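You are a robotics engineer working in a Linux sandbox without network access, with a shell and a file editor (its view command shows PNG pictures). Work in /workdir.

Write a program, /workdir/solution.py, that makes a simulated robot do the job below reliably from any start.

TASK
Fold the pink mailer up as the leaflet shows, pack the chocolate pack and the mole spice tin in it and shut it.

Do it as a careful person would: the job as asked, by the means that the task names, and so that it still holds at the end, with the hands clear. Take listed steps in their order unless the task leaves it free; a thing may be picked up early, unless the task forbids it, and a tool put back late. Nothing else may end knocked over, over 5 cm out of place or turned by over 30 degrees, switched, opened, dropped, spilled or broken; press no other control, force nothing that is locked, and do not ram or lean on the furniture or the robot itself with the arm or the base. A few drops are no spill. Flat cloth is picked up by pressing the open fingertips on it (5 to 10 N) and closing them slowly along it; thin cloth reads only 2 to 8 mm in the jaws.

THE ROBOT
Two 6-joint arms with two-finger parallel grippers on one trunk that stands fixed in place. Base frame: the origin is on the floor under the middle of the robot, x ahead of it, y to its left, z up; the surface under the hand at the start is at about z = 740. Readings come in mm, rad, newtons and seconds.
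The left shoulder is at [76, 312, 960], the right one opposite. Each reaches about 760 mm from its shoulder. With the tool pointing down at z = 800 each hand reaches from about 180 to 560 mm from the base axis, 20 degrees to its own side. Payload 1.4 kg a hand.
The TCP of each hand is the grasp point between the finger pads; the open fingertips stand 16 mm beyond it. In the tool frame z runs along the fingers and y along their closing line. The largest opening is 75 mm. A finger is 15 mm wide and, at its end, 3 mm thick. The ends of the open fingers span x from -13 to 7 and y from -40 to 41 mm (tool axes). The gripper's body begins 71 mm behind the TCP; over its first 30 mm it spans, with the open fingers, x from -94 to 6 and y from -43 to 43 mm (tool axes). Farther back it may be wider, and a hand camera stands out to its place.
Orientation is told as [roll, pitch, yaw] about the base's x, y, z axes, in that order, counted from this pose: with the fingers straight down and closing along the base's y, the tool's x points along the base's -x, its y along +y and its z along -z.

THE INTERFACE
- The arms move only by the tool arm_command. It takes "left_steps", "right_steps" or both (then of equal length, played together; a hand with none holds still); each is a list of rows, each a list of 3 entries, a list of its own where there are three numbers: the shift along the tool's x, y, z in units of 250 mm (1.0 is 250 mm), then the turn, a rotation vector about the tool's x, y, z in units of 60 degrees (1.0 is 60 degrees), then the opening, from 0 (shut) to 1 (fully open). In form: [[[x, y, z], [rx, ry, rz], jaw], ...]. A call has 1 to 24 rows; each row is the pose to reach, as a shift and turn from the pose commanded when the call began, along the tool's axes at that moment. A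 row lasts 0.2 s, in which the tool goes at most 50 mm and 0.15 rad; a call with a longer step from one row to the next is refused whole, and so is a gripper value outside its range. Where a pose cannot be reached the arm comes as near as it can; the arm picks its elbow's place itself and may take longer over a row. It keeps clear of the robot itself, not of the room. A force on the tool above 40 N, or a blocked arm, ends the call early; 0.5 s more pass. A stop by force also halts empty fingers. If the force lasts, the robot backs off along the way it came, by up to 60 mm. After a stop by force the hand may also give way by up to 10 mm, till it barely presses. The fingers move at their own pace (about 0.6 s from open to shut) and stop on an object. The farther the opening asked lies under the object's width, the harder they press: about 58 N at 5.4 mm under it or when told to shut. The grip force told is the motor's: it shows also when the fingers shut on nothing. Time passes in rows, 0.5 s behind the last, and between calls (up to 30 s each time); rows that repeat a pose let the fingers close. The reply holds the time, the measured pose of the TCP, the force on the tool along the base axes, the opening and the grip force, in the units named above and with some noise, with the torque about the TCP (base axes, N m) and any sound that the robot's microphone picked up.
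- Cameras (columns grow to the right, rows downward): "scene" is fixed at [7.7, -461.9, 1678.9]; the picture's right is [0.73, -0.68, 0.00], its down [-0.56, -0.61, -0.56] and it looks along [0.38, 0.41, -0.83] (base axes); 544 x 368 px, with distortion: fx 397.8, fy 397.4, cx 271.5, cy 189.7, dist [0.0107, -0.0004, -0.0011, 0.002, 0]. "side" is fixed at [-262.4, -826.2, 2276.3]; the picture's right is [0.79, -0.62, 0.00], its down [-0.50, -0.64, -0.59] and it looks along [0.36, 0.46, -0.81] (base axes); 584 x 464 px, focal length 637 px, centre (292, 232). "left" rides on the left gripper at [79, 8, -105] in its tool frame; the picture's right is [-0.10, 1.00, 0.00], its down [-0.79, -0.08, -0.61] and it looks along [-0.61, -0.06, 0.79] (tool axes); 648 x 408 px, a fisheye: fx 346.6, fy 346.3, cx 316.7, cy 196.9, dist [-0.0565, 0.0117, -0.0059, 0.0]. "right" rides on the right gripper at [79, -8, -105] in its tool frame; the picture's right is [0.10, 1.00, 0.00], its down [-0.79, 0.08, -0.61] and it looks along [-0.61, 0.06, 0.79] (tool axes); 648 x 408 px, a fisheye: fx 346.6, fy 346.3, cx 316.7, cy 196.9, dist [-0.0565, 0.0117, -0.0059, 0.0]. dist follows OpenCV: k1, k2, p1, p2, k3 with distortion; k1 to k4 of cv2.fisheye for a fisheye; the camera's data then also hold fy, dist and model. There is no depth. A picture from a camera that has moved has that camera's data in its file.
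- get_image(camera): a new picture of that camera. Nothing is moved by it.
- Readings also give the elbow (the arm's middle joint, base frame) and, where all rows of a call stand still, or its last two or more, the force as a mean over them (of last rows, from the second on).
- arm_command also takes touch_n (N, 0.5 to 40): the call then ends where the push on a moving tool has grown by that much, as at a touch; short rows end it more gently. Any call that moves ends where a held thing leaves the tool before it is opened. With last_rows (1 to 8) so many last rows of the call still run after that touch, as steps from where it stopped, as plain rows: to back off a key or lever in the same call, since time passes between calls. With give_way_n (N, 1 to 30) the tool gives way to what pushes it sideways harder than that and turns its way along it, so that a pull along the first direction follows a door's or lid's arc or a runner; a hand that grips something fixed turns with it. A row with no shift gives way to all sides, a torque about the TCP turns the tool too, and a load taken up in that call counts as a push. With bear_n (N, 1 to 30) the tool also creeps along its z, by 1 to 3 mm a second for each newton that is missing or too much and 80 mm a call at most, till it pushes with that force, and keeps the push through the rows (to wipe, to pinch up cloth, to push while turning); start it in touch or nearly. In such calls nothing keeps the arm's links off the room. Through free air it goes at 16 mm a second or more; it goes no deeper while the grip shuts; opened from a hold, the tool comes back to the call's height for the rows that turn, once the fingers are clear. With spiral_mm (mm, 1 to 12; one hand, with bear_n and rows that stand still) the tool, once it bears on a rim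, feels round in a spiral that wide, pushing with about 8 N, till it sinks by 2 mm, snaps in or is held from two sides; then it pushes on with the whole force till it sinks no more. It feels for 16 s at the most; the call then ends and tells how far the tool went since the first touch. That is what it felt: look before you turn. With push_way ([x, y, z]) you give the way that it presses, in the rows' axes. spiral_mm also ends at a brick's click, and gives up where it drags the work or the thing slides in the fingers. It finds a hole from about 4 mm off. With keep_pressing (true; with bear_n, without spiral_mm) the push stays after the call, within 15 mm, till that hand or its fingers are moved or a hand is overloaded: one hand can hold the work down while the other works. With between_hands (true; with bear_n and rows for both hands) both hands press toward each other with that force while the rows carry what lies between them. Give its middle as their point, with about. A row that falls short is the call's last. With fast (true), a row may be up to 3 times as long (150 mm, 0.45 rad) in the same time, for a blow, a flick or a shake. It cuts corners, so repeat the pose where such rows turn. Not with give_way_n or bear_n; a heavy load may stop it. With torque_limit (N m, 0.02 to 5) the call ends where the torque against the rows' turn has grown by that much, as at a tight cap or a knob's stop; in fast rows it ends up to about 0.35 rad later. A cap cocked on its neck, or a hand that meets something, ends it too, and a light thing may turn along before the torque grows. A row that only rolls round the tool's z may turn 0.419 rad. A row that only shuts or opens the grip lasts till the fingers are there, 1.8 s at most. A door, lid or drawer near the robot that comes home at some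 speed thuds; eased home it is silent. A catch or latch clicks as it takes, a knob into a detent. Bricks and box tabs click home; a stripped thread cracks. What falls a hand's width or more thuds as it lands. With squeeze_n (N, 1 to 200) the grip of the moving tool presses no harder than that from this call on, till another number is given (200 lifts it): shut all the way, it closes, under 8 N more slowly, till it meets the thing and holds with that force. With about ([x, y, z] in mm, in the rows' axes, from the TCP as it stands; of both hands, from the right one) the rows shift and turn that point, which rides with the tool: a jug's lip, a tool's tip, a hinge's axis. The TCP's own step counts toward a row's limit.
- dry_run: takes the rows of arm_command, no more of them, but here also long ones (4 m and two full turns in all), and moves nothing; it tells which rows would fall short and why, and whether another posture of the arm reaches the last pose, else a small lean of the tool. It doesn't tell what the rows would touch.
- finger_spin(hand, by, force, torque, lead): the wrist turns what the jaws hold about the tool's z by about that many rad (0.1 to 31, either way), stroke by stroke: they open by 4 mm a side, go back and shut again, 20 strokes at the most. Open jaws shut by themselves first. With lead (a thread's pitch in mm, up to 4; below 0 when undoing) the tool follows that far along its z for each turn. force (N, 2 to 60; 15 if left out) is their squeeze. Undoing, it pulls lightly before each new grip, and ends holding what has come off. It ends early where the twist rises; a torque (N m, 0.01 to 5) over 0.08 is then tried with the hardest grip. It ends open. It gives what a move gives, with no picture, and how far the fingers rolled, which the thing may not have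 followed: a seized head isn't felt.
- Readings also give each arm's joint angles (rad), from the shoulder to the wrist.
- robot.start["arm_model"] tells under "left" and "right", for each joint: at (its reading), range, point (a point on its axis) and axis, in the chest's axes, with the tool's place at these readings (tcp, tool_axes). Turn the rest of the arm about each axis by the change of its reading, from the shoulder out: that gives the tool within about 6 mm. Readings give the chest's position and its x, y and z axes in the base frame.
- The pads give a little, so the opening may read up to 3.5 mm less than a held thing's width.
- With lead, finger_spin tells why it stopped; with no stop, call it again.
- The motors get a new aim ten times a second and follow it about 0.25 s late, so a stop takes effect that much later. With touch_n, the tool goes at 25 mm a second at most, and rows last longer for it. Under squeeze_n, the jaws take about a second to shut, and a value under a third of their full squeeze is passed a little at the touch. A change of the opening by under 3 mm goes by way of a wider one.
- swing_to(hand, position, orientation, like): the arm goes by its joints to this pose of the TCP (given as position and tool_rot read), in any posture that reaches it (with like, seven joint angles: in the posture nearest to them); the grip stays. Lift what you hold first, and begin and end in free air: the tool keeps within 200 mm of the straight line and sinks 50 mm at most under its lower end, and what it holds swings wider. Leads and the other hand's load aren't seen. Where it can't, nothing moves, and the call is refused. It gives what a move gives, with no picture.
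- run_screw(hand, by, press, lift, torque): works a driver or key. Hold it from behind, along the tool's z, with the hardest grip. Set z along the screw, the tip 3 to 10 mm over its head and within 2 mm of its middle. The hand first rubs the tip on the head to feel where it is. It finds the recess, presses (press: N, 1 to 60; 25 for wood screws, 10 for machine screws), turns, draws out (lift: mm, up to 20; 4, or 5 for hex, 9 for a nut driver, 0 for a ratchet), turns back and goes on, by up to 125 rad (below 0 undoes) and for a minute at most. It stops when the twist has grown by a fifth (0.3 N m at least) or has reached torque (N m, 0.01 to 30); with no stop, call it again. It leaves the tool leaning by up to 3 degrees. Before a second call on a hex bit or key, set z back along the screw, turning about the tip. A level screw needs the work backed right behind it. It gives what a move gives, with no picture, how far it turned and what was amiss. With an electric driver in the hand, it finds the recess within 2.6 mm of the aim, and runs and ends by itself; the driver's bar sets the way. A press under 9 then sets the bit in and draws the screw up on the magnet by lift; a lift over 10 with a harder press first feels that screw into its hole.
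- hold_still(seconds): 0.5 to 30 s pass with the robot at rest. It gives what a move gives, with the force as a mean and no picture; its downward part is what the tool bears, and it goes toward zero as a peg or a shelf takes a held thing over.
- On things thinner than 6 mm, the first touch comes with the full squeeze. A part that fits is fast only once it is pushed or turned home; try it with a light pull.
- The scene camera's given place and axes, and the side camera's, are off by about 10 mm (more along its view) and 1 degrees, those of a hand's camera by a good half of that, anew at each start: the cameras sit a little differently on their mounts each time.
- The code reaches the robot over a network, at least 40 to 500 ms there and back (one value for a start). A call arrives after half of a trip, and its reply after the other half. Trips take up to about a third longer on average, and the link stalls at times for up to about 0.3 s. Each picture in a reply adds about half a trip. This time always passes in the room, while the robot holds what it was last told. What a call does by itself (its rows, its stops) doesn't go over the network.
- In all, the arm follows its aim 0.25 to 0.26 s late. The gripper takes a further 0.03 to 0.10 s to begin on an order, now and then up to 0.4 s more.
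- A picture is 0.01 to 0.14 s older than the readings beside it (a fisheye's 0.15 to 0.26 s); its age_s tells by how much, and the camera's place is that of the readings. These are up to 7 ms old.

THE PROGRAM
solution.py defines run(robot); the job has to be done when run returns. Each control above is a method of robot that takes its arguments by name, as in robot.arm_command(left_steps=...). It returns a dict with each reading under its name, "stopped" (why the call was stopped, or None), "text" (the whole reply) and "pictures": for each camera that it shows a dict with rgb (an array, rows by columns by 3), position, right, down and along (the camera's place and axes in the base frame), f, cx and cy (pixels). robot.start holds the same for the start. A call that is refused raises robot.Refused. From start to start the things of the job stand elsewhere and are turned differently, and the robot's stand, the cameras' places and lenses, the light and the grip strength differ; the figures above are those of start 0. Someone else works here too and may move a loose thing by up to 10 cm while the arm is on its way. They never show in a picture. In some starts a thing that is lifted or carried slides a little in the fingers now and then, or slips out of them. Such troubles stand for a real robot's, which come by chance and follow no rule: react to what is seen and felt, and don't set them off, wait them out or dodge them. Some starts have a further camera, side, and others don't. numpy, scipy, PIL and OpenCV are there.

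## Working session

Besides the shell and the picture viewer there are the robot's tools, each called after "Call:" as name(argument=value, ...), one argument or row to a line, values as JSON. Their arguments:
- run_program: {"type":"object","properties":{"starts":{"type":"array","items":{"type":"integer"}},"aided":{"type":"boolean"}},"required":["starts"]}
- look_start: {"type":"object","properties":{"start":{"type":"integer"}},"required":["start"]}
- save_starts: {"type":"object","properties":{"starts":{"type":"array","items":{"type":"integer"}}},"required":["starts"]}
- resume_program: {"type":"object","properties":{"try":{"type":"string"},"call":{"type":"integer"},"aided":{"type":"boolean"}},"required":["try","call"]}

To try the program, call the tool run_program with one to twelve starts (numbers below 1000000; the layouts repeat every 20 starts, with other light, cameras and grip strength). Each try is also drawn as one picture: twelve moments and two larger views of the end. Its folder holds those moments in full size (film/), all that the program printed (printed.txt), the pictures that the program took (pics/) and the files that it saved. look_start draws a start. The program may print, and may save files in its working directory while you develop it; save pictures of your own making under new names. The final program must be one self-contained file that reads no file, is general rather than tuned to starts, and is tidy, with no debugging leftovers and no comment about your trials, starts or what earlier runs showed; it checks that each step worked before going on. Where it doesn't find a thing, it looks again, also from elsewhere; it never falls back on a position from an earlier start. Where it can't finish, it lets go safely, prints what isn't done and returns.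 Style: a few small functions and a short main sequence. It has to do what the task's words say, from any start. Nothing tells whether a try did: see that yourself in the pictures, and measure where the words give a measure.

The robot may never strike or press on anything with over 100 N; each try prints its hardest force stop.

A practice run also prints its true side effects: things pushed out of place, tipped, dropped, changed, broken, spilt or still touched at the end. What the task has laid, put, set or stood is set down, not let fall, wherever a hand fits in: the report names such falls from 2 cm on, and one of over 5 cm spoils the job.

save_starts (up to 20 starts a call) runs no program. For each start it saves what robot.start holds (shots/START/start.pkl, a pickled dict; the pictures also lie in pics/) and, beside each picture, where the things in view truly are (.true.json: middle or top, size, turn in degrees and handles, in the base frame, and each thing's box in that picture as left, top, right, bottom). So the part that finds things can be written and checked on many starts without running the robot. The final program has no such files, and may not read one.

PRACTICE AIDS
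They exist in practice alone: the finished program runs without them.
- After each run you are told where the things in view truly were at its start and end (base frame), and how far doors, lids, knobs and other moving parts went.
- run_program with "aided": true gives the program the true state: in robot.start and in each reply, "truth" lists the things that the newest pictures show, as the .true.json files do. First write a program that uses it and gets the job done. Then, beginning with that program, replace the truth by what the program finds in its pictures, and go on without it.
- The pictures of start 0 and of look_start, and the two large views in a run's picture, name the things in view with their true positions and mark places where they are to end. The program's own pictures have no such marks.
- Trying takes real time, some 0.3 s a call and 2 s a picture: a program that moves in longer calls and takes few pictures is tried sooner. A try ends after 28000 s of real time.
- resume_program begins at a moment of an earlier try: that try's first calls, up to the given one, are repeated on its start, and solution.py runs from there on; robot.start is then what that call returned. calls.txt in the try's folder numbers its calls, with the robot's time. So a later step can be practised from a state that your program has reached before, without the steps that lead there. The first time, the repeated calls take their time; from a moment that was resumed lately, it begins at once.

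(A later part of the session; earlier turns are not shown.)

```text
truly, parts that move: pink mailer left front ear turns from 90 (shut) to 0 (open) degrees: -0 at the start, -24.8 to 159.5 on the way, 89.4 at the end; pink mailer left outer wall turns from 90 (shut) to 0 (open) degrees: -0 at the start, -3.8 to 90.5 on the way, 89.6 at the end; pink mailer left wall top turns from 90 (shut) to 0 (open) degrees: -0 at the start, -0 to 96.7 on the way, 92.9 at the end; pink mailer left inner wall turns from 90 (shut) to 0 (open) degrees: -0 at the start, -0.1 to 108.7 on the way, 86.4 at the end; pink mailer front wall turns from 90 (shut) to 0 (open) degrees: 0 at the start, 0 to 147 on the way, 85.5 at the end; pink mailer left back ear turns from 90 (shut) to 0 (open) degrees: 0 at the start, -25 to 157.5 on the way, 89.5 at the end; pink mailer back wall turns from 90 (shut) to 0 (open) degrees: -0 at the start, -0 to 145.4 on the way, 91.2 at the end; pink mailer left lid wing turns from 90 (shut) to 0 (open) degrees: 0 at the start, -7.1 to 153.3 on the way, 89 at the end

start 205: the program ran to its end; ended at 1085 s after 530 calls; force stops 0; side effects: none; picture: runs/077_start205/film.png
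truly, at the start (base frame, mm): pink mailer middle [377.0, 174.0, 741.0], turned -125.0 degrees; chocolate pack middle [672.0, 305.0, 750.0], turned 140.0 degrees; pink mailer inside top [380.0, 172.0, 743.0], turned -125.0 degrees; mole spice tin middle [556.0, -166.0, 750.0], turned 67.0 degrees; pink mailer front wall middle [309.0, 222.0, 741.0], turned to 0.0 degrees (shut 90.0, open 0.0); pink mailer left front ear middle [372.0, 309.0, 741.0], turned to -0.0 degrees (shut 90.0, open 0.0); pink mailer right front ear middle [248.0, 133.0, 741.0], turned to -0.0 degrees (shut 90.0, open 0.0); pink mailer left outer wall middle [446.0, 273.0, 741.0], turned to -0.0 degrees (shut 90.0, open 0.0); pink mailer left wall top middle [466.0, 301.0, 741.0], turned to -0.0 degrees (shut 90.0, open 0.0); pink mailer right outer wall middle [308.0, 76.0, 741.0], turned to -0.0 degrees (shut 90.0, open 0.0); pink mailer back wall middle [445.0, 126.0, 741.0], turned to -0.0 degrees (shut 90.0, open 0.0); pink mailer left inner wall middle [485.0, 329.0, 741.0], turned to -0.0 degrees (shut 90.0, open 0.0); pink mailer left back ear middle [505.0, 216.0, 741.0], turned to 0.0 degrees (shut 90.0, open 0.0); pink mailer right wall top middle [288.0, 47.0, 741.0], turned to -0.0 degrees (shut 90.0, open 0.0); pink mailer right back ear middle [382.0, 39.0, 741.0], turned to 0.0 degrees (shut 90.0, open 0.0); pink mailer right inner wall middle [269.0, 19.0, 741.0], turned to -0.0 degrees (shut 90.0, open 0.0)
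truly, at the end (base frame, mm): pink mailer middle [410.0, 1.0, 741.0], turned -90.0 degrees; chocolate pack middle [420.0, 0.0, 753.0], turned 89.0 degrees; pink mailer inside top [414.0, 2.0, 743.0], turned -90.0 degrees; mole spice tin middle [411.0, 1.0, 773.0], turned 48.0 degrees; pink mailer left wall top middle [409.0, 87.0, 804.0], turned to 93.3 degrees (shut 90.0, open 0.0); pink mailer right wall top middle [410.0, -84.0, 804.0], turned to 93.8 degrees (shut 90.0, open 0.0); pink mailer left front ear middle [378.0, 86.0, 773.0], turned to 89.4 degrees (shut 90.0, open 0.0); pink mailer right front ear middle [379.0, -84.0, 773.0], turned to 89.7 degrees (shut 90.0, open 0.0); pink mailer left outer wall middle [409.0, 90.0, 773.0], turned to 89.6 degrees (shut 90.0, open 0.0); pink mailer left lid wing middle [411.0, 78.0, 779.0], turned to 91.1 degrees (shut 90.0, open 0.0); pink mailer right outer wall middle [410.0, -87.0, 773.0], turned to 89.6 degrees (shut 90.0, open 0.0); pink mailer left inner wall middle [409.0, 83.0, 773.0], turned to 86.1 degrees (shut 90.0, open 0.0); pink mailer right lid wing middle [412.0, -75.0, 779.0], turned to 90.9 degrees (shut 90.0, open 0.0); pink mailer right inner wall middle [410.0, -80.0, 773.0], turned to 85.5 degrees (shut 90.0, open 0.0); pink mailer left back ear middle [438.0, 87.0, 771.0], turned to 89.5 degrees (shut 90.0, open 0.0); pink mailer right back ear middle [439.0, -83.0, 771.0], turned to 89.5 degrees (shut 90.0, open 0.0)
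truly, parts that move: pink mailer front wall turns from 90 (shut) to 0 (open) degrees: 0 at the start, 0 to 147.1 on the way, 85 at the end; pink mailer left front ear turns from 90 (shut) to 0 (open) degrees: -0 at the start, -28.1 to 160.7 on the way, 89.4 at the end; pink mailer right front ear turns from 90 (shut) to 0 (open) degrees: -0 at the start, -27.9 to 159.6 on the way, 89.7 at the end; pink mailer left outer wall turns from 90 (shut) to 0 (open) degrees: -0 at the start, -3.9 to 90.9 on the way, 89.6 at the end; pink mailer left wall top turns from 90 (shut) to 0 (open) degrees: -0 at the start, -0 to 95.7 on the way, 93.3 at the end; pink mailer right outer wall turns from 90 (shut) to 0 (open) degrees: -0 at the start, -0 to 90.8 on the way, 89.6 at the end; pink mailer back wall turns from 90 (shut) to 0 (open) degrees: -0 at the start, -0 to 145.2 on the way, 91.2 at the end; pink mailer left inner wall turns from 90 (shut) to 0 (open) degrees: -0 at the start, -0.1 to 100.2 on the way, 86.1 at the end

start 206: the program ran to its end; ended at 2570 s after 1310 calls; force stops 1, the hardest at 42 N; side effects: none; picture: runs/077_start206/film.png
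truly, at the start (base frame, mm): pink mailer middle [286.0, 159.0, 741.0], turned -81.0 degrees; chocolate pack middle [521.0, 312.0, 750.0], turned -81.0 degrees; pink mailer inside top [290.0, 159.0, 743.0], turned -81.0 degrees; mole spice tin middle [430.0, -193.0, 750.0], turned 107.0 degrees; pink mailer left back ear middle [350.0, 278.0, 741.0], turned to 0.0 degrees (shut 90.0, open 0.0); pink mailer left lid wing middle [433.0, 283.0, 742.0], turned to 0.0 degrees (shut 90.0, open 0.0); pink mailer back wall middle [368.0, 172.0, 741.0], turned to -0.0 degrees (shut 90.0, open 0.0); pink mailer left outer wall middle [268.0, 277.0, 742.0], turned to 0.0 degrees (shut 90.0, open 0.0); pink mailer left wall top middle [262.0, 312.0, 742.0], turned to -0.0 degrees (shut 90.0, open 0.0); pink mailer lid middle [449.0, 184.0, 741.0], turned to -0.0 degrees (shut 90.0, open 0.0); pink mailer left inner wall middle [257.0, 345.0, 742.0], turned to 0.0 degrees (shut 90.0, open 0.0); pink mailer tuck flap middle [525.0, 196.0, 741.0], turned to -0.0 degrees (shut 90.0, open 0.0); pink mailer left front ear middle [189.0, 252.0, 741.0], turned to -0.0 degrees (shut 90.0, open 0.0); pink mailer right lid wing middle [464.0, 85.0, 741.0], turned to 0.0 degrees (shut 90.0, open 0.0); pink mailer right back ear middle [383.0, 65.0, 741.0], turned to 0.0 degrees (shut 90.0, open 0.0); pink mailer front wall middle [204.0, 146.0, 741.0], turned to 0.0 degrees (shut 90.0, open 0.0)
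truly, at the end (base frame, mm): pink mailer middle [399.0, -3.0, 741.0], turned -91.0 degrees; chocolate pack middle [409.0, -2.0, 753.0], turned -91.0 degrees; pink mailer inside top [403.0, -3.0, 743.0], turned -91.0 degrees; mole spice tin middle [404.0, -2.0, 773.0], turned 84.0 degrees; pink mailer left wall top middle [400.0, 82.0, 804.0], turned to 93.5 degrees (shut 90.0, open 0.0); pink mailer right wall top middle [398.0, -88.0, 804.0], turned to 93.9 degrees (shut 90.0, open 0.0); pink mailer left front ear middle [368.0, 83.0, 773.0], turned to 89.4 degrees (shut 90.0, open 0.0); pink mailer right front ear middle [366.0, -87.0, 773.0], turned to 89.7 degrees (shut 90.0, open 0.0); pink mailer left outer wall middle [400.0, 86.0, 773.0], turned to 89.6 degrees (shut 90.0, open 0.0); pink mailer right outer wall middle [398.0, -91.0, 773.0], turned to 89.6 degrees (shut 90.0, open 0.0); pink mailer left lid wing middle [401.0, 73.0, 779.0], turned to 92.3 degrees (shut 90.0, open 0.0); pink mailer right lid wing middle [399.0, -79.0, 779.0], turned to 91.2 degrees (shut 90.0, open 0.0); pink mailer left inner wall middle [400.0, 79.0, 773.0], turned to 85.8 degrees (shut 90.0, open 0.0); pink mailer right inner wall middle [398.0, -84.0, 773.0], turned to 85.4 degrees (shut 90.0, open 0.0); pink mailer left back ear middle [428.0, 82.0, 771.0], turned to 89.5 degrees (shut 90.0, open 0.0); pink mailer right back ear middle [426.0, -88.0, 771.0], turned to 89.5 degrees (shut 90.0, open 0.0)
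truly, parts that move: pink mailer left back ear turns from 90 (shut) to 0 (open) degrees: 0 at the start, -25.2 to 157.9 on the way, 89.5 at the end; pink mailer left lid wing turns from 90 (shut) to 0 (open) degrees: 0 at the start, -8.6 to 160.2 on the way, 92.3 at the end; pink mailer back wall turns from 90 (shut) to 0 (open) degrees: -0 at the start, -0 to 145.5 on the way, 91.2 at the end; pink mailer left outer wall turns from 90 (shut) to 0 (open) degrees: 0 at the start, -3.6 to 90.5 on the way, 89.6 at the end; pink mailer left wall top turns from 90 (shut) to 0 (open) degrees: -0 at the start, -0 to 98.7 on the way, 93.5 at the end; pink mailer lid turns from 90 (shut) to 0 (open) degrees: -0 at the start, -10.1 to 91.5 on the way, 91.3 at the end; pink mailer left inner wall turns from 90 (shut) to 0 (open) degrees: 0 at the start, -1.6 to 110.5 on the way, 85.8 at the end; pink mailer tuck flap turns from 90 (shut) to 0 (open) degrees: -0 at the start, -0.1 to 122.2 on the way, 88.1 at the end

start 208: the program ran to its end; ended at 1147 s after 611 calls; force stops 1, the hardest at 40 N; side effects: none; picture: runs/077_start208/film.png
truly, at the start (base frame, mm): pink mailer middle [275.0, 62.0, 741.0], turned -75.0 degrees; chocolate pack middle [454.0, 324.0, 750.0], turned -133.0 degrees; pink mailer inside top [279.0, 63.0, 743.0], turned -75.0 degrees; mole spice tin middle [499.0, -179.0, 750.0], turned 165.0 degrees; pink mailer left back ear middle [326.0, 187.0, 741.0], turned to 0.0 degrees (shut 90.0, open 0.0); pink mailer left lid wing middle [408.0, 202.0, 741.0], turned to 0.0 degrees (shut 90.0, open 0.0); pink mailer left wall top middle [235.0, 212.0, 741.0], turned to -0.0 degrees (shut 90.0, open 0.0); pink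 mailer left inner wall middle [226.0, 245.0, 741.0], turned to -0.0 degrees (shut 90.0, open 0.0); pink mailer left outer wall middle [244.0, 178.0, 741.0], turned to -0.0 degrees (shut 90.0, open 0.0); pink mailer back wall middle [356.0, 84.0, 741.0], turned to -0.0 degrees (shut 90.0, open 0.0); masa trough middle [531.0, -582.0, 752.0], turned -82.0 degrees; pink mailer lid middle [434.0, 105.0, 741.0], turned to -0.0 degrees (shut 90.0, open 0.0); pink mailer tuck flap middle [509.0, 125.0, 741.0], turned to -0.0 degrees (shut 90.0, open 0.0); pink mailer left front ear middle [169.0, 145.0, 741.0], turned to -0.0 degrees (shut 90.0, open 0.0); pink mailer front wall middle [196.0, 41.0, 741.0], turned to 0.0 degrees (shut 90.0, open 0.0); pink mailer right lid wing middle [460.0, 9.0, 741.0], turned to 0.0 degrees (shut 90.0, open 0.0)
truly, at the end (base frame, mm): pink mailer middle [396.0, 10.0, 741.0], turned -89.0 degrees; chocolate pack middle [407.0, 10.0, 753.0], turned 92.0 degrees; pink mailer inside top [400.0, 10.0, 743.0], turned -89.0 degrees; mole spice tin middle [404.0, 12.0, 773.0], turned 149.0 degrees; pink mailer right wall top middle [399.0, -75.0, 804.0], turned to 93.9 degrees (shut 90.0, open 0.0); pink mailer left wall top middle [394.0, 95.0, 804.0], turned to 93.2 degrees (shut 90.0, open 0.0); pink mailer right front ear middle [367.0, -76.0, 773.0], turned to 89.4 degrees (shut 90.0, open 0.0); pink mailer left front ear middle [363.0, 94.0, 773.0], turned to 89.4 degrees (shut 90.0, open 0.0); pink mailer right outer wall middle [399.0, -79.0, 773.0], turned to 89.6 degrees (shut 90.0, open 0.0); pink mailer left outer wall middle [394.0, 98.0, 773.0], turned to 89.6 degrees (shut 90.0, open 0.0); pink mailer left lid wing middle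 [396.0, 87.0, 779.0], turned to 89.3 degrees (shut 90.0, open 0.0); pink mailer right lid wing middle [400.0, -66.0, 779.0], turned to 93.8 degrees (shut 90.0, open 0.0); pink mailer right inner wall middle [399.0, -72.0, 773.0], turned to 85.4 degrees (shut 90.0, open 0.0); pink mailer left inner wall middle [394.0, 91.0, 773.0], turned to 86.2 degrees (shut 90.0, open 0.0); pink mailer right back ear middle [427.0, -75.0, 771.0], turned to 89.5 degrees (shut 90.0, open 0.0); pink mailer left back ear middle [423.0, 96.0, 771.0], turned to 89.5 degrees (shut 90.0, open 0.0)
truly, parts that move: pink mailer left back ear turns from 90 (shut) to 0 (open) degrees: 0 at the start, -28.2 to 160.5 on the way, 89.5 at the end; pink mailer left lid wing turns from 90 (shut) to 0 (open) degrees: 0 at the start, -8.5 to 155.6 on the way, 89.3 at the end; pink mailer left wall top turns from 90 (shut) to 0 (open) degrees: -0 at the start, -0 to 95.9 on the way, 93.2 at the end; pink mailer left inner wall turns from 90 (shut) to 0 (open) degrees: -0 at the start, -1.6 to 108.6 on the way, 86.2 at the end; pink mailer left outer wall turns from 90 (shut) to 0 (open) degrees: -0 at the start, -2.4 to 90.8 on the way, 89.6 at the end; pink mailer back wall turns from 90 (shut) to 0 (open) degrees: -0 at the start, -0 to 147.1 on the way, 91.2 at the end; pink mailer lid turns from 90 (shut) to 0 (open) degrees: -0 at the start, -10 to 91.4 on the way, 91.3 at the end; pink mailer tuck flap turns from 90 (shut) to 0 (open) degrees: -0 at the start, -0.1 to 123.8 on the way, 88.1 at the end

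start 210: the program ran to its end; ended at 1011 s after 578 calls; force stops 0; side effects: none; picture: runs/077_start210/film.png
truly, at the start (base frame, mm): pink mailer middle [401.0, 97.0, 741.0], turned -104.0 degrees; chocolate pack middle [565.0, 362.0, 750.0], turned 110.0 degrees; pink mailer inside top [405.0, 96.0, 743.0], turned -104.0 degrees; mole spice tin middle [466.0, -138.0, 750.0], turned -64.0 degrees; pink mailer left inner wall middle [447.0, 280.0, 741.0], turned to -0.0 degrees (shut 90.0, open 0.0); pink mailer left wall top middle [439.0, 247.0, 741.0], turned to -0.0 degrees (shut 90.0, open 0.0); pink mailer left front ear middle [348.0, 221.0, 741.0], turned to -0.0 degrees (shut 90.0, open 0.0); pink mailer left outer wall middle [430.0, 213.0, 741.0], turned to -0.0 degrees (shut 90.0, open 0.0); pink mailer left back ear middle [506.0, 181.0, 741.0], turned to 0.0 degrees (shut 90.0, open 0.0); pink mailer front wall middle [321.0, 117.0, 741.0], turned to 0.0 degrees (shut 90.0, open 0.0); pink mailer back wall middle [482.0, 76.0, 741.0], turned to -0.0 degrees (shut 90.0, open 0.0); pink mailer left lid wing middle [585.0, 154.0, 741.0], turned to 0.0 degrees (shut 90.0, open 0.0); pink mailer right front ear middle [296.0, 12.0, 741.0], turned to -0.0 degrees (shut 90.0, open 0.0); pink mailer lid middle [561.0, 57.0, 741.0], turned to -0.0 degrees (shut 90.0, open 0.0); pink mailer right inner wall middle [355.0, -87.0, 741.0], turned to -0.0 degrees (shut 90.0, open 0.0); pink mailer right outer wall middle [372.0, -20.0, 741.0], turned to -0.0 degrees (shut 90.0, open 0.0)
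truly, at the end (base frame, mm): pink mailer middle [397.0, 3.0, 741.0], turned -89.0 degrees; chocolate pack middle [406.0, 3.0, 753.0], turned 91.0 degrees; pink mailer inside top [401.0, 3.0, 743.0], turned -89.0 degrees; mole spice tin middle [402.0, 5.0, 773.0], turned -90.0 degrees; pink mailer left wall top middle [396.0, 88.0, 804.0], turned to 92.7 degrees (shut 90.0, open 0.0); pink mailer right wall top middle [398.0, -82.0, 804.0], turned to 94.0 degrees (shut 90.0, open 0.0); pink mailer left front ear middle [364.0, 87.0, 773.0], turned to 89.4 degrees (shut 90.0, open 0.0); pink mailer right front ear middle [367.0, -83.0, 773.0], turned to 89.8 degrees (shut 90.0, open 0.0); pink mailer left outer wall middle [396.0, 91.0, 773.0], turned to 89.6 degrees (shut 90.0, open 0.0); pink mailer left lid wing middle [397.0, 78.0, 779.0], turned to 94.6 degrees (shut 90.0, open 0.0); pink mailer right outer wall middle [398.0, -86.0, 773.0], turned to 89.6 degrees (shut 90.0, open 0.0); pink mailer left inner wall middle [396.0, 84.0, 774.0], turned to 86.6 degrees (shut 90.0, open 0.0); pink mailer right lid wing middle [399.0, -74.0, 779.0], turned to 91.3 degrees (shut 90.0, open 0.0); pink mailer right inner wall middle [398.0, -79.0, 773.0], turned to 85.4 degrees (shut 90.0, open 0.0); pink mailer left back ear middle [424.0, 88.0, 771.0], turned to 89.5 degrees (shut 90.0, open 0.0); pink mailer right back ear middle [426.0, -82.0, 771.0], turned to 89.6 degrees (shut 90.0, open 0.0)
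truly, parts that move: pink mailer left inner wall turns from 90 (shut) to 0 (open) degrees: -0 at the start, -0.1 to 110.1 on the way, 86.6 at the end; pink mailer left wall top turns from 90 (shut) to 0 (open) degrees: -0 at the start, -0 to 96.8 on the way, 92.7 at the end; pink mailer left front ear turns from 90 (shut) to 0 (open) degrees: -0 at the start, -27.9 to 159.1 on the way, 89.4 at the end; pink mailer left outer wall turns from 90 (shut) to 0 (open) degrees: -0 at the start, -3.2 to 90.5 on the way, 89.6 at the end; pink mailer left back ear turns from 90 (shut) to 0 (open) degrees: 0 at the start, -23.9 to 155.1 on the way, 89.5 at the end; pink mailer front wall turns from 90 (shut) to 0 (open) degrees: 0 at the start, 0 to 147.1 on the way, 85 at the end; pink mailer back wall turns from 90 (shut) to 0 (open) degrees: -0 at the start, -0 to 145 on the way, 91.2 at the end; pink mailer left lid wing turns from 90 (shut) to 0 (open) degrees: 0 at the start, -6.3 to 168 on the way, 94.6 at the end

start 219: the program ran to its end; ended at 1014 s after 545 calls; force stops 1, the hardest at 40 N; side effects: none; picture: runs/077_start219/film.png
truly, at the start (base frame, mm): pink mailer middle [359.0, 41.0, 741.0], turned -100.0 degrees; chocolate pack middle [511.0, 326.0, 750.0], turned 13.0 degrees; pink mailer inside top [363.0, 41.0, 743.0], turned -100.0 degrees; mole spice tin middle [571.0, -146.0, 750.0], turned -39.0 degrees; pink mailer right inner wall middle [326.0, -145.0, 741.0], turned to -0.0 degrees (shut 90.0, open 0.0); pink mailer left inner wall middle [391.0, 227.0, 741.0], turned to -0.0 degrees (shut 90.0, open 0.0); pink mailer right wall top middle [332.0, -111.0, 741.0], turned to -0.0 degrees (shut 90.0,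 open 0.0); masa trough middle [581.0, -582.0, 752.0], turned -82.0 degrees; pink mailer left wall top middle [385.0, 194.0, 741.0], turned to -0.0 degrees (shut 90.0, open 0.0); pink mailer left front ear middle [297.0, 161.0, 741.0], turned to -0.0 degrees (shut 90.0, open 0.0); pink mailer right outer wall middle [338.0, -77.0, 741.0], turned to -0.0 degrees (shut 90.0, open 0.0); pink mailer left outer wall middle [379.0, 159.0, 741.0], turned to -0.0 degrees (shut 90.0, open 0.0)
truly, at the end (base frame, mm): pink mailer middle [400.0, 7.0, 741.0], turned -89.0 degrees; chocolate pack middle [410.0, 7.0, 753.0], turned -90.0 degrees; pink mailer inside top [404.0, 7.0, 743.0], turned -89.0 degrees; mole spice tin middle [404.0, 8.0, 773.0], turned -58.0 degrees; pink mailer right wall top middle [402.0, -78.0, 804.0], turned to 93.9 degrees (shut 90.0, open 0.0); pink mailer left wall top middle [399.0, 92.0, 804.0], turned to 93.2 degrees (shut 90.0, open 0.0); pink mailer right front ear middle [371.0, -79.0, 773.0], turned to 89.4 degrees (shut 90.0, open 0.0); pink mailer left front ear middle [367.0, 91.0, 773.0], turned to 89.4 degrees (shut 90.0, open 0.0); pink mailer right outer wall middle [402.0, -82.0, 773.0], turned to 89.6 degrees (shut 90.0, open 0.0); pink mailer left outer wall middle [399.0, 95.0, 773.0], turned to 89.6 degrees (shut 90.0, open 0.0); pink mailer right lid wing middle [403.0, -70.0, 779.0], turned to 89.4 degrees (shut 90.0, open 0.0); pink mailer left lid wing middle [400.0, 83.0, 779.0], turned to 91.3 degrees (shut 90.0, open 0.0); pink mailer right inner wall middle [402.0, -75.0, 773.0], turned to 85.4 degrees (shut 90.0, open 0.0); pink mailer left inner wall middle [399.0, 88.0, 773.0], turned to 86.2 degrees (shut 90.0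, open 0.0); pink mailer right back ear middle [430.0, -78.0, 771.0], turned to 89.5 degrees (shut 90.0, open 0.0); pink mailer left back ear middle [427.0, 92.0, 771.0], turned to 89.5 degrees (shut 90.0, open 0.0)
truly, parts that move: pink mailer right inner wall turns from 90 (shut) to 0 (open) degrees: -0 at the start, -0.1 to 110.2 on the way, 85.4 at the end; pink mailer left inner wall turns from 90 (shut) to 0 (open) degrees: -0 at the start, -0 to 106.2 on the way, 86.2 at the end; pink mailer right wall top turns from 90 (shut) to 0 (open) degrees: -0 at the start, -0 to 96.2 on the way, 93.9 at the end; pink mailer left wall top turns from 90 (shut) to 0 (open) degrees: -0 at the start, -0 to 98 on the way, 93.2 at the end; pink mailer left front ear turns from 90 (shut) to 0 (open) degrees: -0 at the start, -27.9 to 157.6 on the way, 89.4 at the end; pink mailer right outer wall turns from 90 (shut) to 0 (open) degrees: -0 at the start, -0 to 90.5 on the way, 89.6 at the end; pink mailer left outer wall turns from 90 (shut) to 0 (open) degrees: -0 at the start, -1.8 to 90.4 on the way, 89.6 at the end; pink mailer front wall turns from 90 (shut) to 0 (open) degrees: 0 at the start, 0 to 147.1 on the way, 85 at the end

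start 200: the program ran to its end; ended at 1026 s after 594 calls; force stops 2, the hardest at 40 N; side effects: none; picture: runs/077_start200/film.png
truly, at the start (base frame, mm): pink mailer middle [318.0, 10.0, 741.0], turned -92.0 degrees; chocolate pack middle [591.0, 195.0, 750.0], turned -7.0 degrees; pink mailer inside top [322.0, 10.0, 743.0], turned -92.0 degrees; mole spice tin middle [509.0, -191.0, 750.0], turned -144.0 degrees; masa trough middle [531.0, -632.0, 752.0], turned -82.0 degrees; pink mailer left inner wall middle [323.0, 199.0, 741.0], turned to -0.0 degrees (shut 90.0, open 0.0); pink mailer right inner wall middle [313.0, -179.0, 741.0], turned to -0.0 degrees (shut 90.0, open 0.0); crank grip middle [705.0, -535.0, 767.0], turned -90.0 degrees; pink mailer left wall top middle [323.0, 165.0, 741.0], turned to -0.0 degrees (shut 90.0, open 0.0); pink mailer right wall top middle [314.0, -145.0, 741.0], turned to -0.0 degrees (shut 90.0, open 0.0); pink mailer left outer wall middle [322.0, 130.0, 741.0], turned to -0.0 degrees (shut 90.0, open 0.0)
truly, at the end (base frame, mm): pink mailer middle [407.0, -2.0, 741.0], turned -90.0 degrees; chocolate pack middle [415.0, -2.0, 753.0], turned -93.0 degrees; mole spice tin middle [412.0, 0.0, 773.0], turned -168.0 degrees; pink mailer right wall top middle [407.0, -87.0, 804.0], turned to 93.7 degrees (shut 90.0, open 0.0); pink mailer left wall top middle [407.0, 83.0, 805.0], turned to 90.3 degrees (shut 90.0, open 0.0); pink mailer right front ear middle [376.0, -87.0, 773.0], turned to 89.4 degrees (shut 90.0, open 0.0); pink mailer left front ear middle [376.0, 83.0, 773.0], turned to 89.4 degrees (shut 90.0, open 0.0); pink mailer right outer wall middle [407.0, -91.0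, 773.0], turned to 89.6 degrees (shut 90.0, open 0.0); pink mailer left outer wall middle [407.0, 86.0, 773.0], turned to 89.6 degrees (shut 90.0, open 0.0); pink mailer right lid wing middle [408.0, -78.0, 779.0], turned to 92.6 degrees (shut 90.0, open 0.0); pink mailer left lid wing middle [409.0, 73.0, 779.0], turned to 94.7 degrees (shut 90.0, open 0.0); pink mailer right inner wall middle [407.0, -83.0, 773.0], turned to 85.6 degrees (shut 90.0, open 0.0); pink mailer left inner wall middle [407.0, 79.0, 774.0], turned to 89.0 degrees (shut 90.0, open 0.0); pink mailer right back ear middle [435.0, -87.0, 771.0], turned to 89.5 degrees (shut 90.0, open 0.0); pink mailer left back ear middle [436.0, 83.0, 771.0], turned to 89.5 degrees (shut 90.0, open 0.0); pink mailer lid middle [407.0, -2.0, 802.0], turned to 91.4 degrees (shut 90.0, open 0.0)
truly, parts that move: pink mailer left inner wall turns from 90 (shut) to 0 (open) degrees: -0 at the start, -0.1 to 109.3 on the way, 89 at the end; pink mailer right inner wall turns from 90 (shut) to 0 (open) degrees: -0 at the start, -0.1 to 110.2 on the way, 85.6 at the end; pink mailer left wall top turns from 90 (shut) to 0 (open) degrees: -0 at the start, -0 to 94 on the way, 90.3 at the end; pink mailer right wall top turns from 90 (shut) to 0 (open) degrees: -0 at the start, -0 to 94.3 on the way, 93.7 at the end; pink mailer left outer wall turns from 90 (shut) to 0 (open) degrees: -0 at the start, -3.1 to 90.4 on the way, 89.6 at the end; pink mailer left front ear turns from 90 (shut) to 0 (open) degrees: -0 at the start, -31.1 to 157 on the way, 89.4 at the end; pink mailer right outer wall turns from 90 (shut) to 0 (open) degrees: -0 at the start, -0 to 90.5 on the way, 89.6 at the end; pink mailer right front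 ear turns from 90 (shut) to 0 (open) degrees: -0 at the start, -31.1 to 158.2 on the way, 89.4 at the end

start 207: the program ran to its end; ended at 960 s after 531 calls; force stops 0; side effects: none; picture: runs/077_start207/film.png
truly, at the start (base frame, mm): pink mailer middle [296.0, 87.0, 741.0], turned -78.0 degrees; chocolate pack middle [460.0, 300.0, 750.0], turned 25.0 degrees; pink mailer inside top [299.0, 88.0, 743.0], turned -78.0 degrees; mole spice tin middle [625.0, -255.0, 750.0], turned -150.0 degrees; pink mailer left back ear middle [354.0, 208.0, 741.0], turned to 0.0 degrees (shut 90.0, open 0.0); pink mailer left outer wall middle [271.0, 204.0, 741.0], turned to -0.0 degrees (shut 90.0, open 0.0); pink mailer left wall top middle [264.0, 238.0, 741.0], turned to -0.0 degrees (shut 90.0, open 0.0); pink mailer left inner wall middle [258.0, 272.0, 741.0], turned to -0.0 degrees (shut 90.0, open 0.0); pink mailer left lid wing middle [436.0, 218.0, 741.0], turned to 0.0 degrees (shut 90.0, open 0.0); pink mailer back wall middle [377.0, 103.0, 741.0], turned to -0.0 degrees (shut 90.0, open 0.0); pink mailer left front ear middle [194.0, 176.0, 741.0], turned to -0.0 degrees (shut 90.0, open 0.0); pink mailer lid middle [457.0, 120.0, 741.0], turned to -0.0 degrees (shut 90.0, open 0.0); pink mailer front wall middle [215.0, 70.0, 741.0], turned to 0.0 degrees (shut 90.0, open 0.0); masa trough middle [531.0, -632.0, 752.0], turned -82.0 degrees; pink mailer tuck flap middle [533.0, 135.0, 741.0], turned to -0.0 degrees (shut 90.0, open 0.0); pink mailer right back ear middle [397.0, -2.0, 741.0], turned to 0.0 degrees (shut 90.0, open 0.0)
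truly, at the end (base frame, mm): pink mailer middle [398.0, 8.0, 741.0], turned -89.0 degrees; chocolate pack middle [405.0, 12.0, 753.0], turned -90.0 degrees; mole spice tin middle [401.0, 12.0, 773.0], turned -153.0 degrees; pink mailer right wall top middle [399.0, -77.0, 804.0], turned to 93.9 degrees (shut 90.0, open 0.0); pink mailer left wall top middle [397.0, 94.0, 804.0], turned to 91.2 degrees (shut 90.0, open 0.0); pink mailer right front ear middle [368.0, -77.0, 773.0], turned to 89.4 degrees (shut 90.0, open 0.0); pink mailer left front ear middle [366.0, 93.0, 773.0], turned to 89.4 degrees (shut 90.0, open 0.0); pink mailer right outer wall middle [399.0, -80.0, 773.0], turned to 89.6 degrees (shut 90.0, open 0.0); pink mailer left outer wall middle [397.0, 97.0, 773.0], turned to 89.6 degrees (shut 90.0, open 0.0); pink mailer right lid wing middle [400.0, -69.0, 779.0], turned to 90.0 degrees (shut 90.0, open 0.0); pink mailer left lid wing middle [399.0, 86.0, 779.0], turned to 89.0 degrees (shut 90.0, open 0.0); pink mailer right inner wall middle [399.0, -73.0, 773.0], turned to 85.4 degrees (shut 90.0, open 0.0); pink mailer left inner wall middle [397.0, 90.0, 774.0], turned to 88.1 degrees (shut 90.0, open 0.0); pink mailer right back ear middle [427.0, -76.0, 771.0], turned to 89.5 degrees (shut 90.0, open 0.0); pink mailer left back ear middle [425.0, 94.0, 771.0], turned to 89.5 degrees (shut 90.0, open 0.0); pink mailer lid middle [398.0, 8.0, 802.0], turned to 91.4 degrees (shut 90.0, open 0.0)
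truly, parts that move: pink mailer left back ear turns from 90 (shut) to 0 (open) degrees: 0 at the start, -24.2 to 158.5 on the way, 89.5 at the end; pink mailer left outer wall turns from 90 (shut) to 0 (open) degrees: -0 at the start, -1.7 to 90.5 on the way, 89.6 at the end; pink mailer left wall top turns from 90 (shut) to 0 (open) degrees: -0 at the start, -0 to 93.6 on the way, 91.2 at the end; pink mailer left inner wall turns from 90 (shut) to 0 (open) degrees: -0 at the start, -1.6 to 110.6 on the way, 88.1 at the end; pink mailer left lid wing turns from 90 (shut) to 0 (open) degrees: 0 at the start, -10.2 to 154.7 on the way, 89 at the end; pink mailer back wall turns from 90 (shut) to 0 (open) degrees: -0 at the start, -0 to 145.2 on the way, 91.2 at the end; pink mailer left front ear turns from 90 (shut) to 0 (open) degrees: -0 at the start, -35.3 to 157.2 on the way, 89.4 at the end; pink mailer lid turns from 90 (shut) to 0 (open) degrees: -0 at the start, -14.9 to 91.5 on the way, 91.4 at the end

start 213: the program ran to its end; ended at 1081 s after 605 calls; force stops 1, the hardest at 40 N; side effects: none; picture: runs/077_start213/film.png
truly, at the start (base frame, mm): pink mailer middle [328.0, -140.0, 741.0], turned -74.0 degrees; chocolate pack middle [453.0, 203.0, 750.0], turned 58.0 degrees; pink mailer inside top [331.0, -139.0, 743.0], turned -74.0 degrees; mole spice tin middle [558.0, -345.0, 750.0], turned -70.0 degrees; pink mailer right inner wall middle [379.0, -322.0, 741.0], turned to -0.0 degrees (shut 90.0, open 0.0); masa trough middle [531.0, -732.0, 752.0], turned -82.0 degrees; pink mailer right wall top middle [370.0, -289.0, 741.0], turned to -0.0 degrees (shut 90.0, open 0.0); pink mailer right front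 ear middle [279.0, -266.0, 741.0], turned to -0.0 degrees (shut 90.0, open 0.0); pink mailer right outer wall middle [361.0, -256.0, 741.0], turned to -0.0 degrees (shut 90.0, open 0.0)
truly, at the end (base frame, mm): pink mailer middle [394.0, 0.0, 741.0], turned -90.0 degrees; chocolate pack middle [404.0, 1.0, 753.0], turned -89.0 degrees; pink mailer inside top [398.0, 0.0, 743.0], turned -90.0 degrees; mole spice tin middle [400.0, 2.0, 773.0], turned -64.0 degrees; pink mailer right wall top middle [394.0, -86.0, 804.0], turned to 93.9 degrees (shut 90.0, open 0.0); pink mailer left wall top middle [394.0, 85.0, 804.0], turned to 92.9 degrees (shut 90.0, open 0.0); pink mailer left front ear middle [362.0, 85.0, 773.0], turned to 89.4 degrees (shut 90.0, open 0.0); pink mailer right front ear middle [363.0, -86.0, 773.0], turned to 89.5 degrees (shut 90.0, open 0.0); pink mailer right outer wall middle [394.0, -89.0, 773.0], turned to 89.6 degrees (shut 90.0, open 0.0); pink mailer left outer wall middle [394.0, 88.0, 773.0], turned to 89.6 degrees (shut 90.0, open 0.0); pink mailer right lid wing middle [396.0, -78.0, 779.0], turned to 89.0 degrees (shut 90.0, open 0.0); pink mailer left lid wing middle [395.0, 76.0, 779.0], turned to 90.9 degrees (shut 90.0, open 0.0); pink mailer left inner wall middle [394.0, 81.0, 774.0], turned to 86.4 degrees (shut 90.0, open 0.0); pink mailer right inner wall middle [394.0, -82.0, 773.0], turned to 85.4 degrees (shut 90.0, open 0.0); pink mailer right back ear middle [423.0, -85.0, 771.0], turned to 89.5 degrees (shut 90.0, open 0.0); pink mailer left back ear middle [422.0, 85.0, 771.0], turned to 89.5 degrees (shut 90.0, open 0.0)
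truly, parts that move: pink mailer right inner wall turns from 90 (shut) to 0 (open) degrees: -0 at the start, -0 to 105.2 on the way, 85.4 at the end; pink mailer right wall top turns from 90 (shut) to 0 (open) degrees: -0 at the start, -0 to 96.6 on the way, 93.9 at the end; pink mailer right front ear turns from 90 (shut) to 0 (open) degrees: -0 at the start, -27.9 to 164.5 on the way, 89.5 at the end; pink mailer right outer wall turns from 90 (shut) to 0 (open) degrees: -0 at the start, -0 to 90.5 on the way, 89.6 at the end; pink mailer front wall turns from 90 (shut) to 0 (open) degrees: 0 at the start, 0 to 147.1 on the way, 85.1 at the end; pink mailer left front ear turns from 90 (shut) to 0 (open) degrees: -0 at the start, -27.9 to 157.2 on the way, 89.4 at the end; pink mailer left inner wall turns from 90 (shut) to 0 (open) degrees: -0 at the start, -0.1 to 111.1 on the way, 86.4 at the end; pink mailer back wall turns from 90 (shut) to 0 (open) degrees: -0 at the start, -0 to 145.3 on the way, 91.2 at the end

start 215: the program ran to its end; ended at 589 s after 318 calls; force stops 2, the hardest at 40 N; side effects: none; picture: runs/077_start215/film.png
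truly, at the start (base frame, mm): pink mailer middle [270.0, -3.0, 741.0], turned -54.0 degrees; chocolate pack middle [471.0, 317.0, 750.0], turned 20.0 degrees; pink mailer inside top [274.0, -1.0, 743.0], turned -54.0 degrees; mole spice tin middle [342.0, -289.0, 750.0], turned -33.0 degrees; pink mailer right inner wall middle [382.0, -155.0, 741.0], turned to -0.0 degrees (shut 90.0, open 0.0); pink mailer right wall top middle [362.0, -128.0, 741.0], turned to -0.0 degrees (shut 90.0, open 0.0); pink mailer right outer wall middle [341.0, -100.0, 741.0], turned to -0.0 degrees (shut 90.0, open 0.0); pink mailer right front ear middle [268.0, -138.0, 741.0], turned to -0.0 degrees (shut 90.0, open 0.0); pink mailer right back ear middle [400.0, -41.0, 741.0], turned to 0.0 degrees (shut 90.0, open 0.0); pink mailer front wall middle [204.0, -52.0, 741.0], turned to 0.0 degrees (shut 90.0, open 0.0); pink mailer right lid wing middle [462.0, 14.0, 741.0], turned to 0.0 degrees (shut 90.0, open 0.0); pink mailer back wall middle [337.0, 46.0, 741.0], turned to -0.0 degrees (shut 90.0, open 0.0); pink mailer lid middle [403.0, 94.0, 741.0], turned to -0.0 degrees (shut 90.0, open 0.0); pink mailer left front ear middle [141.0, 36.0, 741.0], turned to -0.0 degrees (shut 90.0, open 0.0); pink mailer left outer wall middle [199.0, 94.0, 741.0], turned to -0.0 degrees (shut 90.0, open 0.0); pink mailer left back ear middle [272.0, 132.0, 741.0], turned to 0.0 degrees (shut 90.0, open 0.0)
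truly, at the end (base frame, mm): pink mailer middle [465.0, 5.0, 741.0], turned -107.0 degrees; chocolate pack middle [557.0, 317.0, 750.0], turned 1.0 degrees; pink mailer inside top [469.0, 4.0, 743.0], turned -107.0 degrees; mole spice tin middle [558.0, -251.0, 750.0], turned -70.0 degrees; pink mailer right lid wing middle [513.0, -114.0, 851.0], turned to 0.0 degrees (shut 90.0, open 0.0); pink mailer left front ear middle [441.0, 117.0, 775.0], turned to 46.6 degrees (shut 90.0, open 0.0); pink mailer right front ear middle [368.0, -78.0, 766.0], turned to 0.8 degrees (shut 90.0, open 0.0); pink mailer right inner wall middle [411.0, -176.0, 742.0], turned to -0.2 degrees (shut 90.0, open 0.0); pink mailer right wall top middle [420.0, -143.0, 742.0], turned to -0.1 degrees (shut 90.0, open 0.0); pink mailer right outer wall middle [430.0, -110.0, 742.0], turned to 0.1 degrees (shut 90.0, open 0.0); pink mailer right back ear middle [494.0, -116.0, 770.0], turned to -10.0 degrees (shut 90.0, open 0.0); pink mailer front wall middle [398.0, 25.0, 767.0], turned to 54.1 degrees (shut 90.0, open 0.0); pink mailer left lid wing middle [567.0, 78.0, 852.0], turned to 10.4 degrees (shut 90.0, open 0.0); pink mailer left outer wall middle [500.0, 120.0, 742.0], turned to 0.0 degrees (shut 90.0, open 0.0); pink mailer left wall top middle [510.0, 153.0, 742.0], turned to 0.9 degrees (shut 90.0, open 0.0); pink mailer left inner wall middle [520.0, 186.0, 742.0], turned to 0.1 degrees (shut 90.0, open 0.0)
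truly, parts that move: pink mailer right inner wall turns from 90 (shut) to 0 (open) degrees: -0 at the start, -0.3 to -0 on the way, -0.2 at the end; pink mailer right wall top turns from 90 (shut) to 0 (open) degrees: -0 at the start, -0.3 to 0.4 on the way, -0.1 at the end; pink mailer right outer wall turns from 90 (shut) to 0 (open) degrees: -0 at the start, -0 to 0.8 on the way, 0.1 at the end; pink mailer right front ear turns from 90 (shut) to 0 (open) degrees: -0 at the start, -0 to 1 on the way, 0.8 at the end; pink mailer right back ear turns from 90 (shut) to 0 (open) degrees: 0 at the start, -10.2 to 0.1 on the way, -10 at the end; pink mailer front wall turns from 90 (shut) to 0 (open) degrees: 0 at the start, 0 to 94 on the way, 54.1 at the end; pink mailer right lid wing turns from 90 (shut) to 0 (open) degrees: 0 at the start, 0 to 0 on the way, 0 at the end; pink mailer back wall turns from 90 (shut) to 0 (open) degrees: -0 at the start, -0 to 145.2 on the way, 75 at the end
Stopped: could not fold the front wall up. Not done: fold walls, fold all ears, fold sides, pack things, close lid
```

View /workdir/runs/077_start215/film.png

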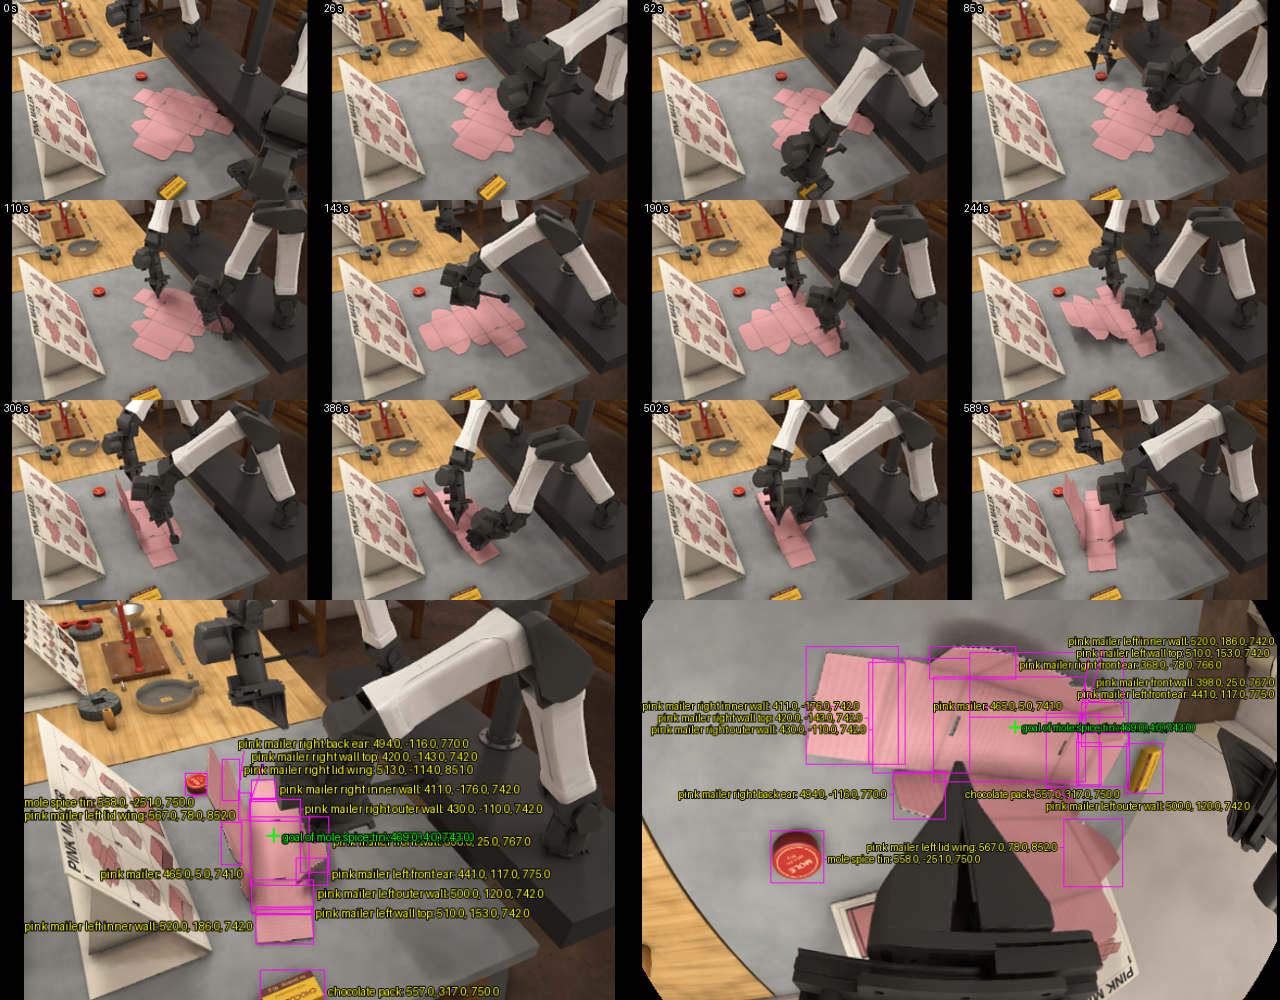

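```bash
cd /workdir; ls runs/077_start215 runs/077_start215/film; ls runs/077_start215/pics | tail -20; sed -n '195,320p' runs/077_start215/calls.txt | cut -c1-150 | awk '{printf "%s | ", $0} END{print ""}' | cut -c1-6000
```

```text
runs/077_start215:
calls.txt
film
film.png
pics
printed.txt
solution.py

runs/077_start215/film:
00_0s.png
01_26s.png
02_62s.png
03_85s.png
04_110s.png
05_143s.png
06_190s.png
07_244s.png
08_306s.png
09_386s.png
10_502s.png
11_589s.png
306_left.json
306_left.png
307_right.json
307_right.png
313_left.json
313_left.png
314_right.json
314_right.png
333_left.json
333_left.png
334_right.json
334_right.png
340_left.json
340_left.png
341_right.json
341_right.png
360_left.json
360_left.png
361_right.json
361_right.png
195 350.2 s arm_command | 196 351.4 s arm_command | 197 353.8 s arm_command | 198 357.4 s arm_command | 199 357.5 s get_image | 200 357.7 s get_image | 201 363.9 s arm_command | 202 365.1 s arm_command | 203 368.7 s arm_command | 204 369.9 s arm_command | 205 371.1 s arm_command | 206 372.3 s arm_command | 207 373.5 s arm_command | 208 374.7 s arm_command | 209 375.9 s arm_command | 210 377.2 s arm_command | 211 378.4 s arm_command | 212 379.4 s arm_command | 213 385.9 s hold_still | 214 387.8 s arm_command | 215 389.6 s arm_command | 216 392.0 s arm_command | 217 395.6 s arm_command | 218 395.7 s get_image | 219 395.8 s get_image | 220 401.9 s arm_command | 221 403.8 s arm_command | 222 404.8 s arm_command | 223 406.6 s arm_command | 224 410.0 s arm_command | 225 410.1 s get_image | 226 410.2 s get_image | 227 415.9 s arm_command | 228 417.1 s arm_command | 229 420.9 s arm_command | 230 422.2 s arm_command | 231 423.4 s arm_command | 232 424.6 s arm_command | 233 425.8 s arm_command | 234 426.9 s arm_command | 235 428.4 s arm_command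 | 236 429.5 s arm_command | 237 432.1 s arm_command | 238 434.9 s arm_command | 239 438.5 s arm_command | 240 439.3 s swing_to | 241 440.1 s swing_to | 242 440.2 s get_image | 243 440.4 s get_image | 244 446.4 s arm_command | 245 448.2 s arm_command | 246 449.2 s arm_command | 247 451.0 s arm_command | 248 454.4 s arm_command | 249 454.5 s get_image | 250 454.7 s get_image | 251 460.4 s arm_command | 252 461.6 s arm_command | 253 465.0 s arm_command | 254 466.3 s arm_command | 255 467.6 s arm_command | 256 468.7 s arm_command | 257 469.9 s arm_command | 258 471.0 s arm_command | 259 473.7 s arm_command | 260 476.5 s arm_command | 261 480.1 s arm_command | 262 480.9 s swing_to | 263 481.7 s swing_to | 264 481.8 s get_image | 265 481.9 s get_image | 266 487.9 s arm_command | 267 489.5 s arm_command | 268 490.5 s arm_command | 269 492.4 s arm_command | 270 495.8 s arm_command | 271 495.9 s get_image | 272 496.0 s get_image | 273 501.8 s arm_command | 274 503.0 s arm_command | 275 506.4 s arm_command | 276 507.6 s arm_command | 277 508.8 s arm_command | 278 510.0 s arm_command | 279 511.2 s arm_command | 280 512.4 s arm_command | 281 513.6 s arm_command | 282 514.9 s arm_command | 283 516.1 s arm_command | 284 522.7 s hold_still | 285 524.7 s arm_command | 286 526.3 s arm_command | 287 528.7 s arm_command | 288 532.3 s arm_command | 289 532.4 s get_image | 290 532.5 s get_image | 291 538.6 s arm_command | 292 540.9 s arm_command | 293 541.9 s arm_command | 294 543.7 s arm_command | 295 547.2 s arm_command | 296 547.3 s get_image | 297 547.4 s get_image | 298 553.1 s arm_command | 299 554.5 s arm_command | 300 557.9 s arm_command | 301 559.1 s arm_command | 302 560.3 s arm_command | 303 561.5 s arm_command | 304 562.7 s arm_command | 305 563.9 s arm_command | 306 565.1 s arm_command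 | 307 566.3 s arm_command | 308 567.5 s arm_command | 309 568.3 s arm_command | 310 574.9 s hold_still | 311 576.9 s arm_command | 312 578.5 s arm_command | 313 580.9 s arm_command | 314 584.5 s arm_command | 315 584.6 s get_image | 316 584.7 s get_image | 317 587.6 s arm_command | 318 589.2 s arm_command | 
```

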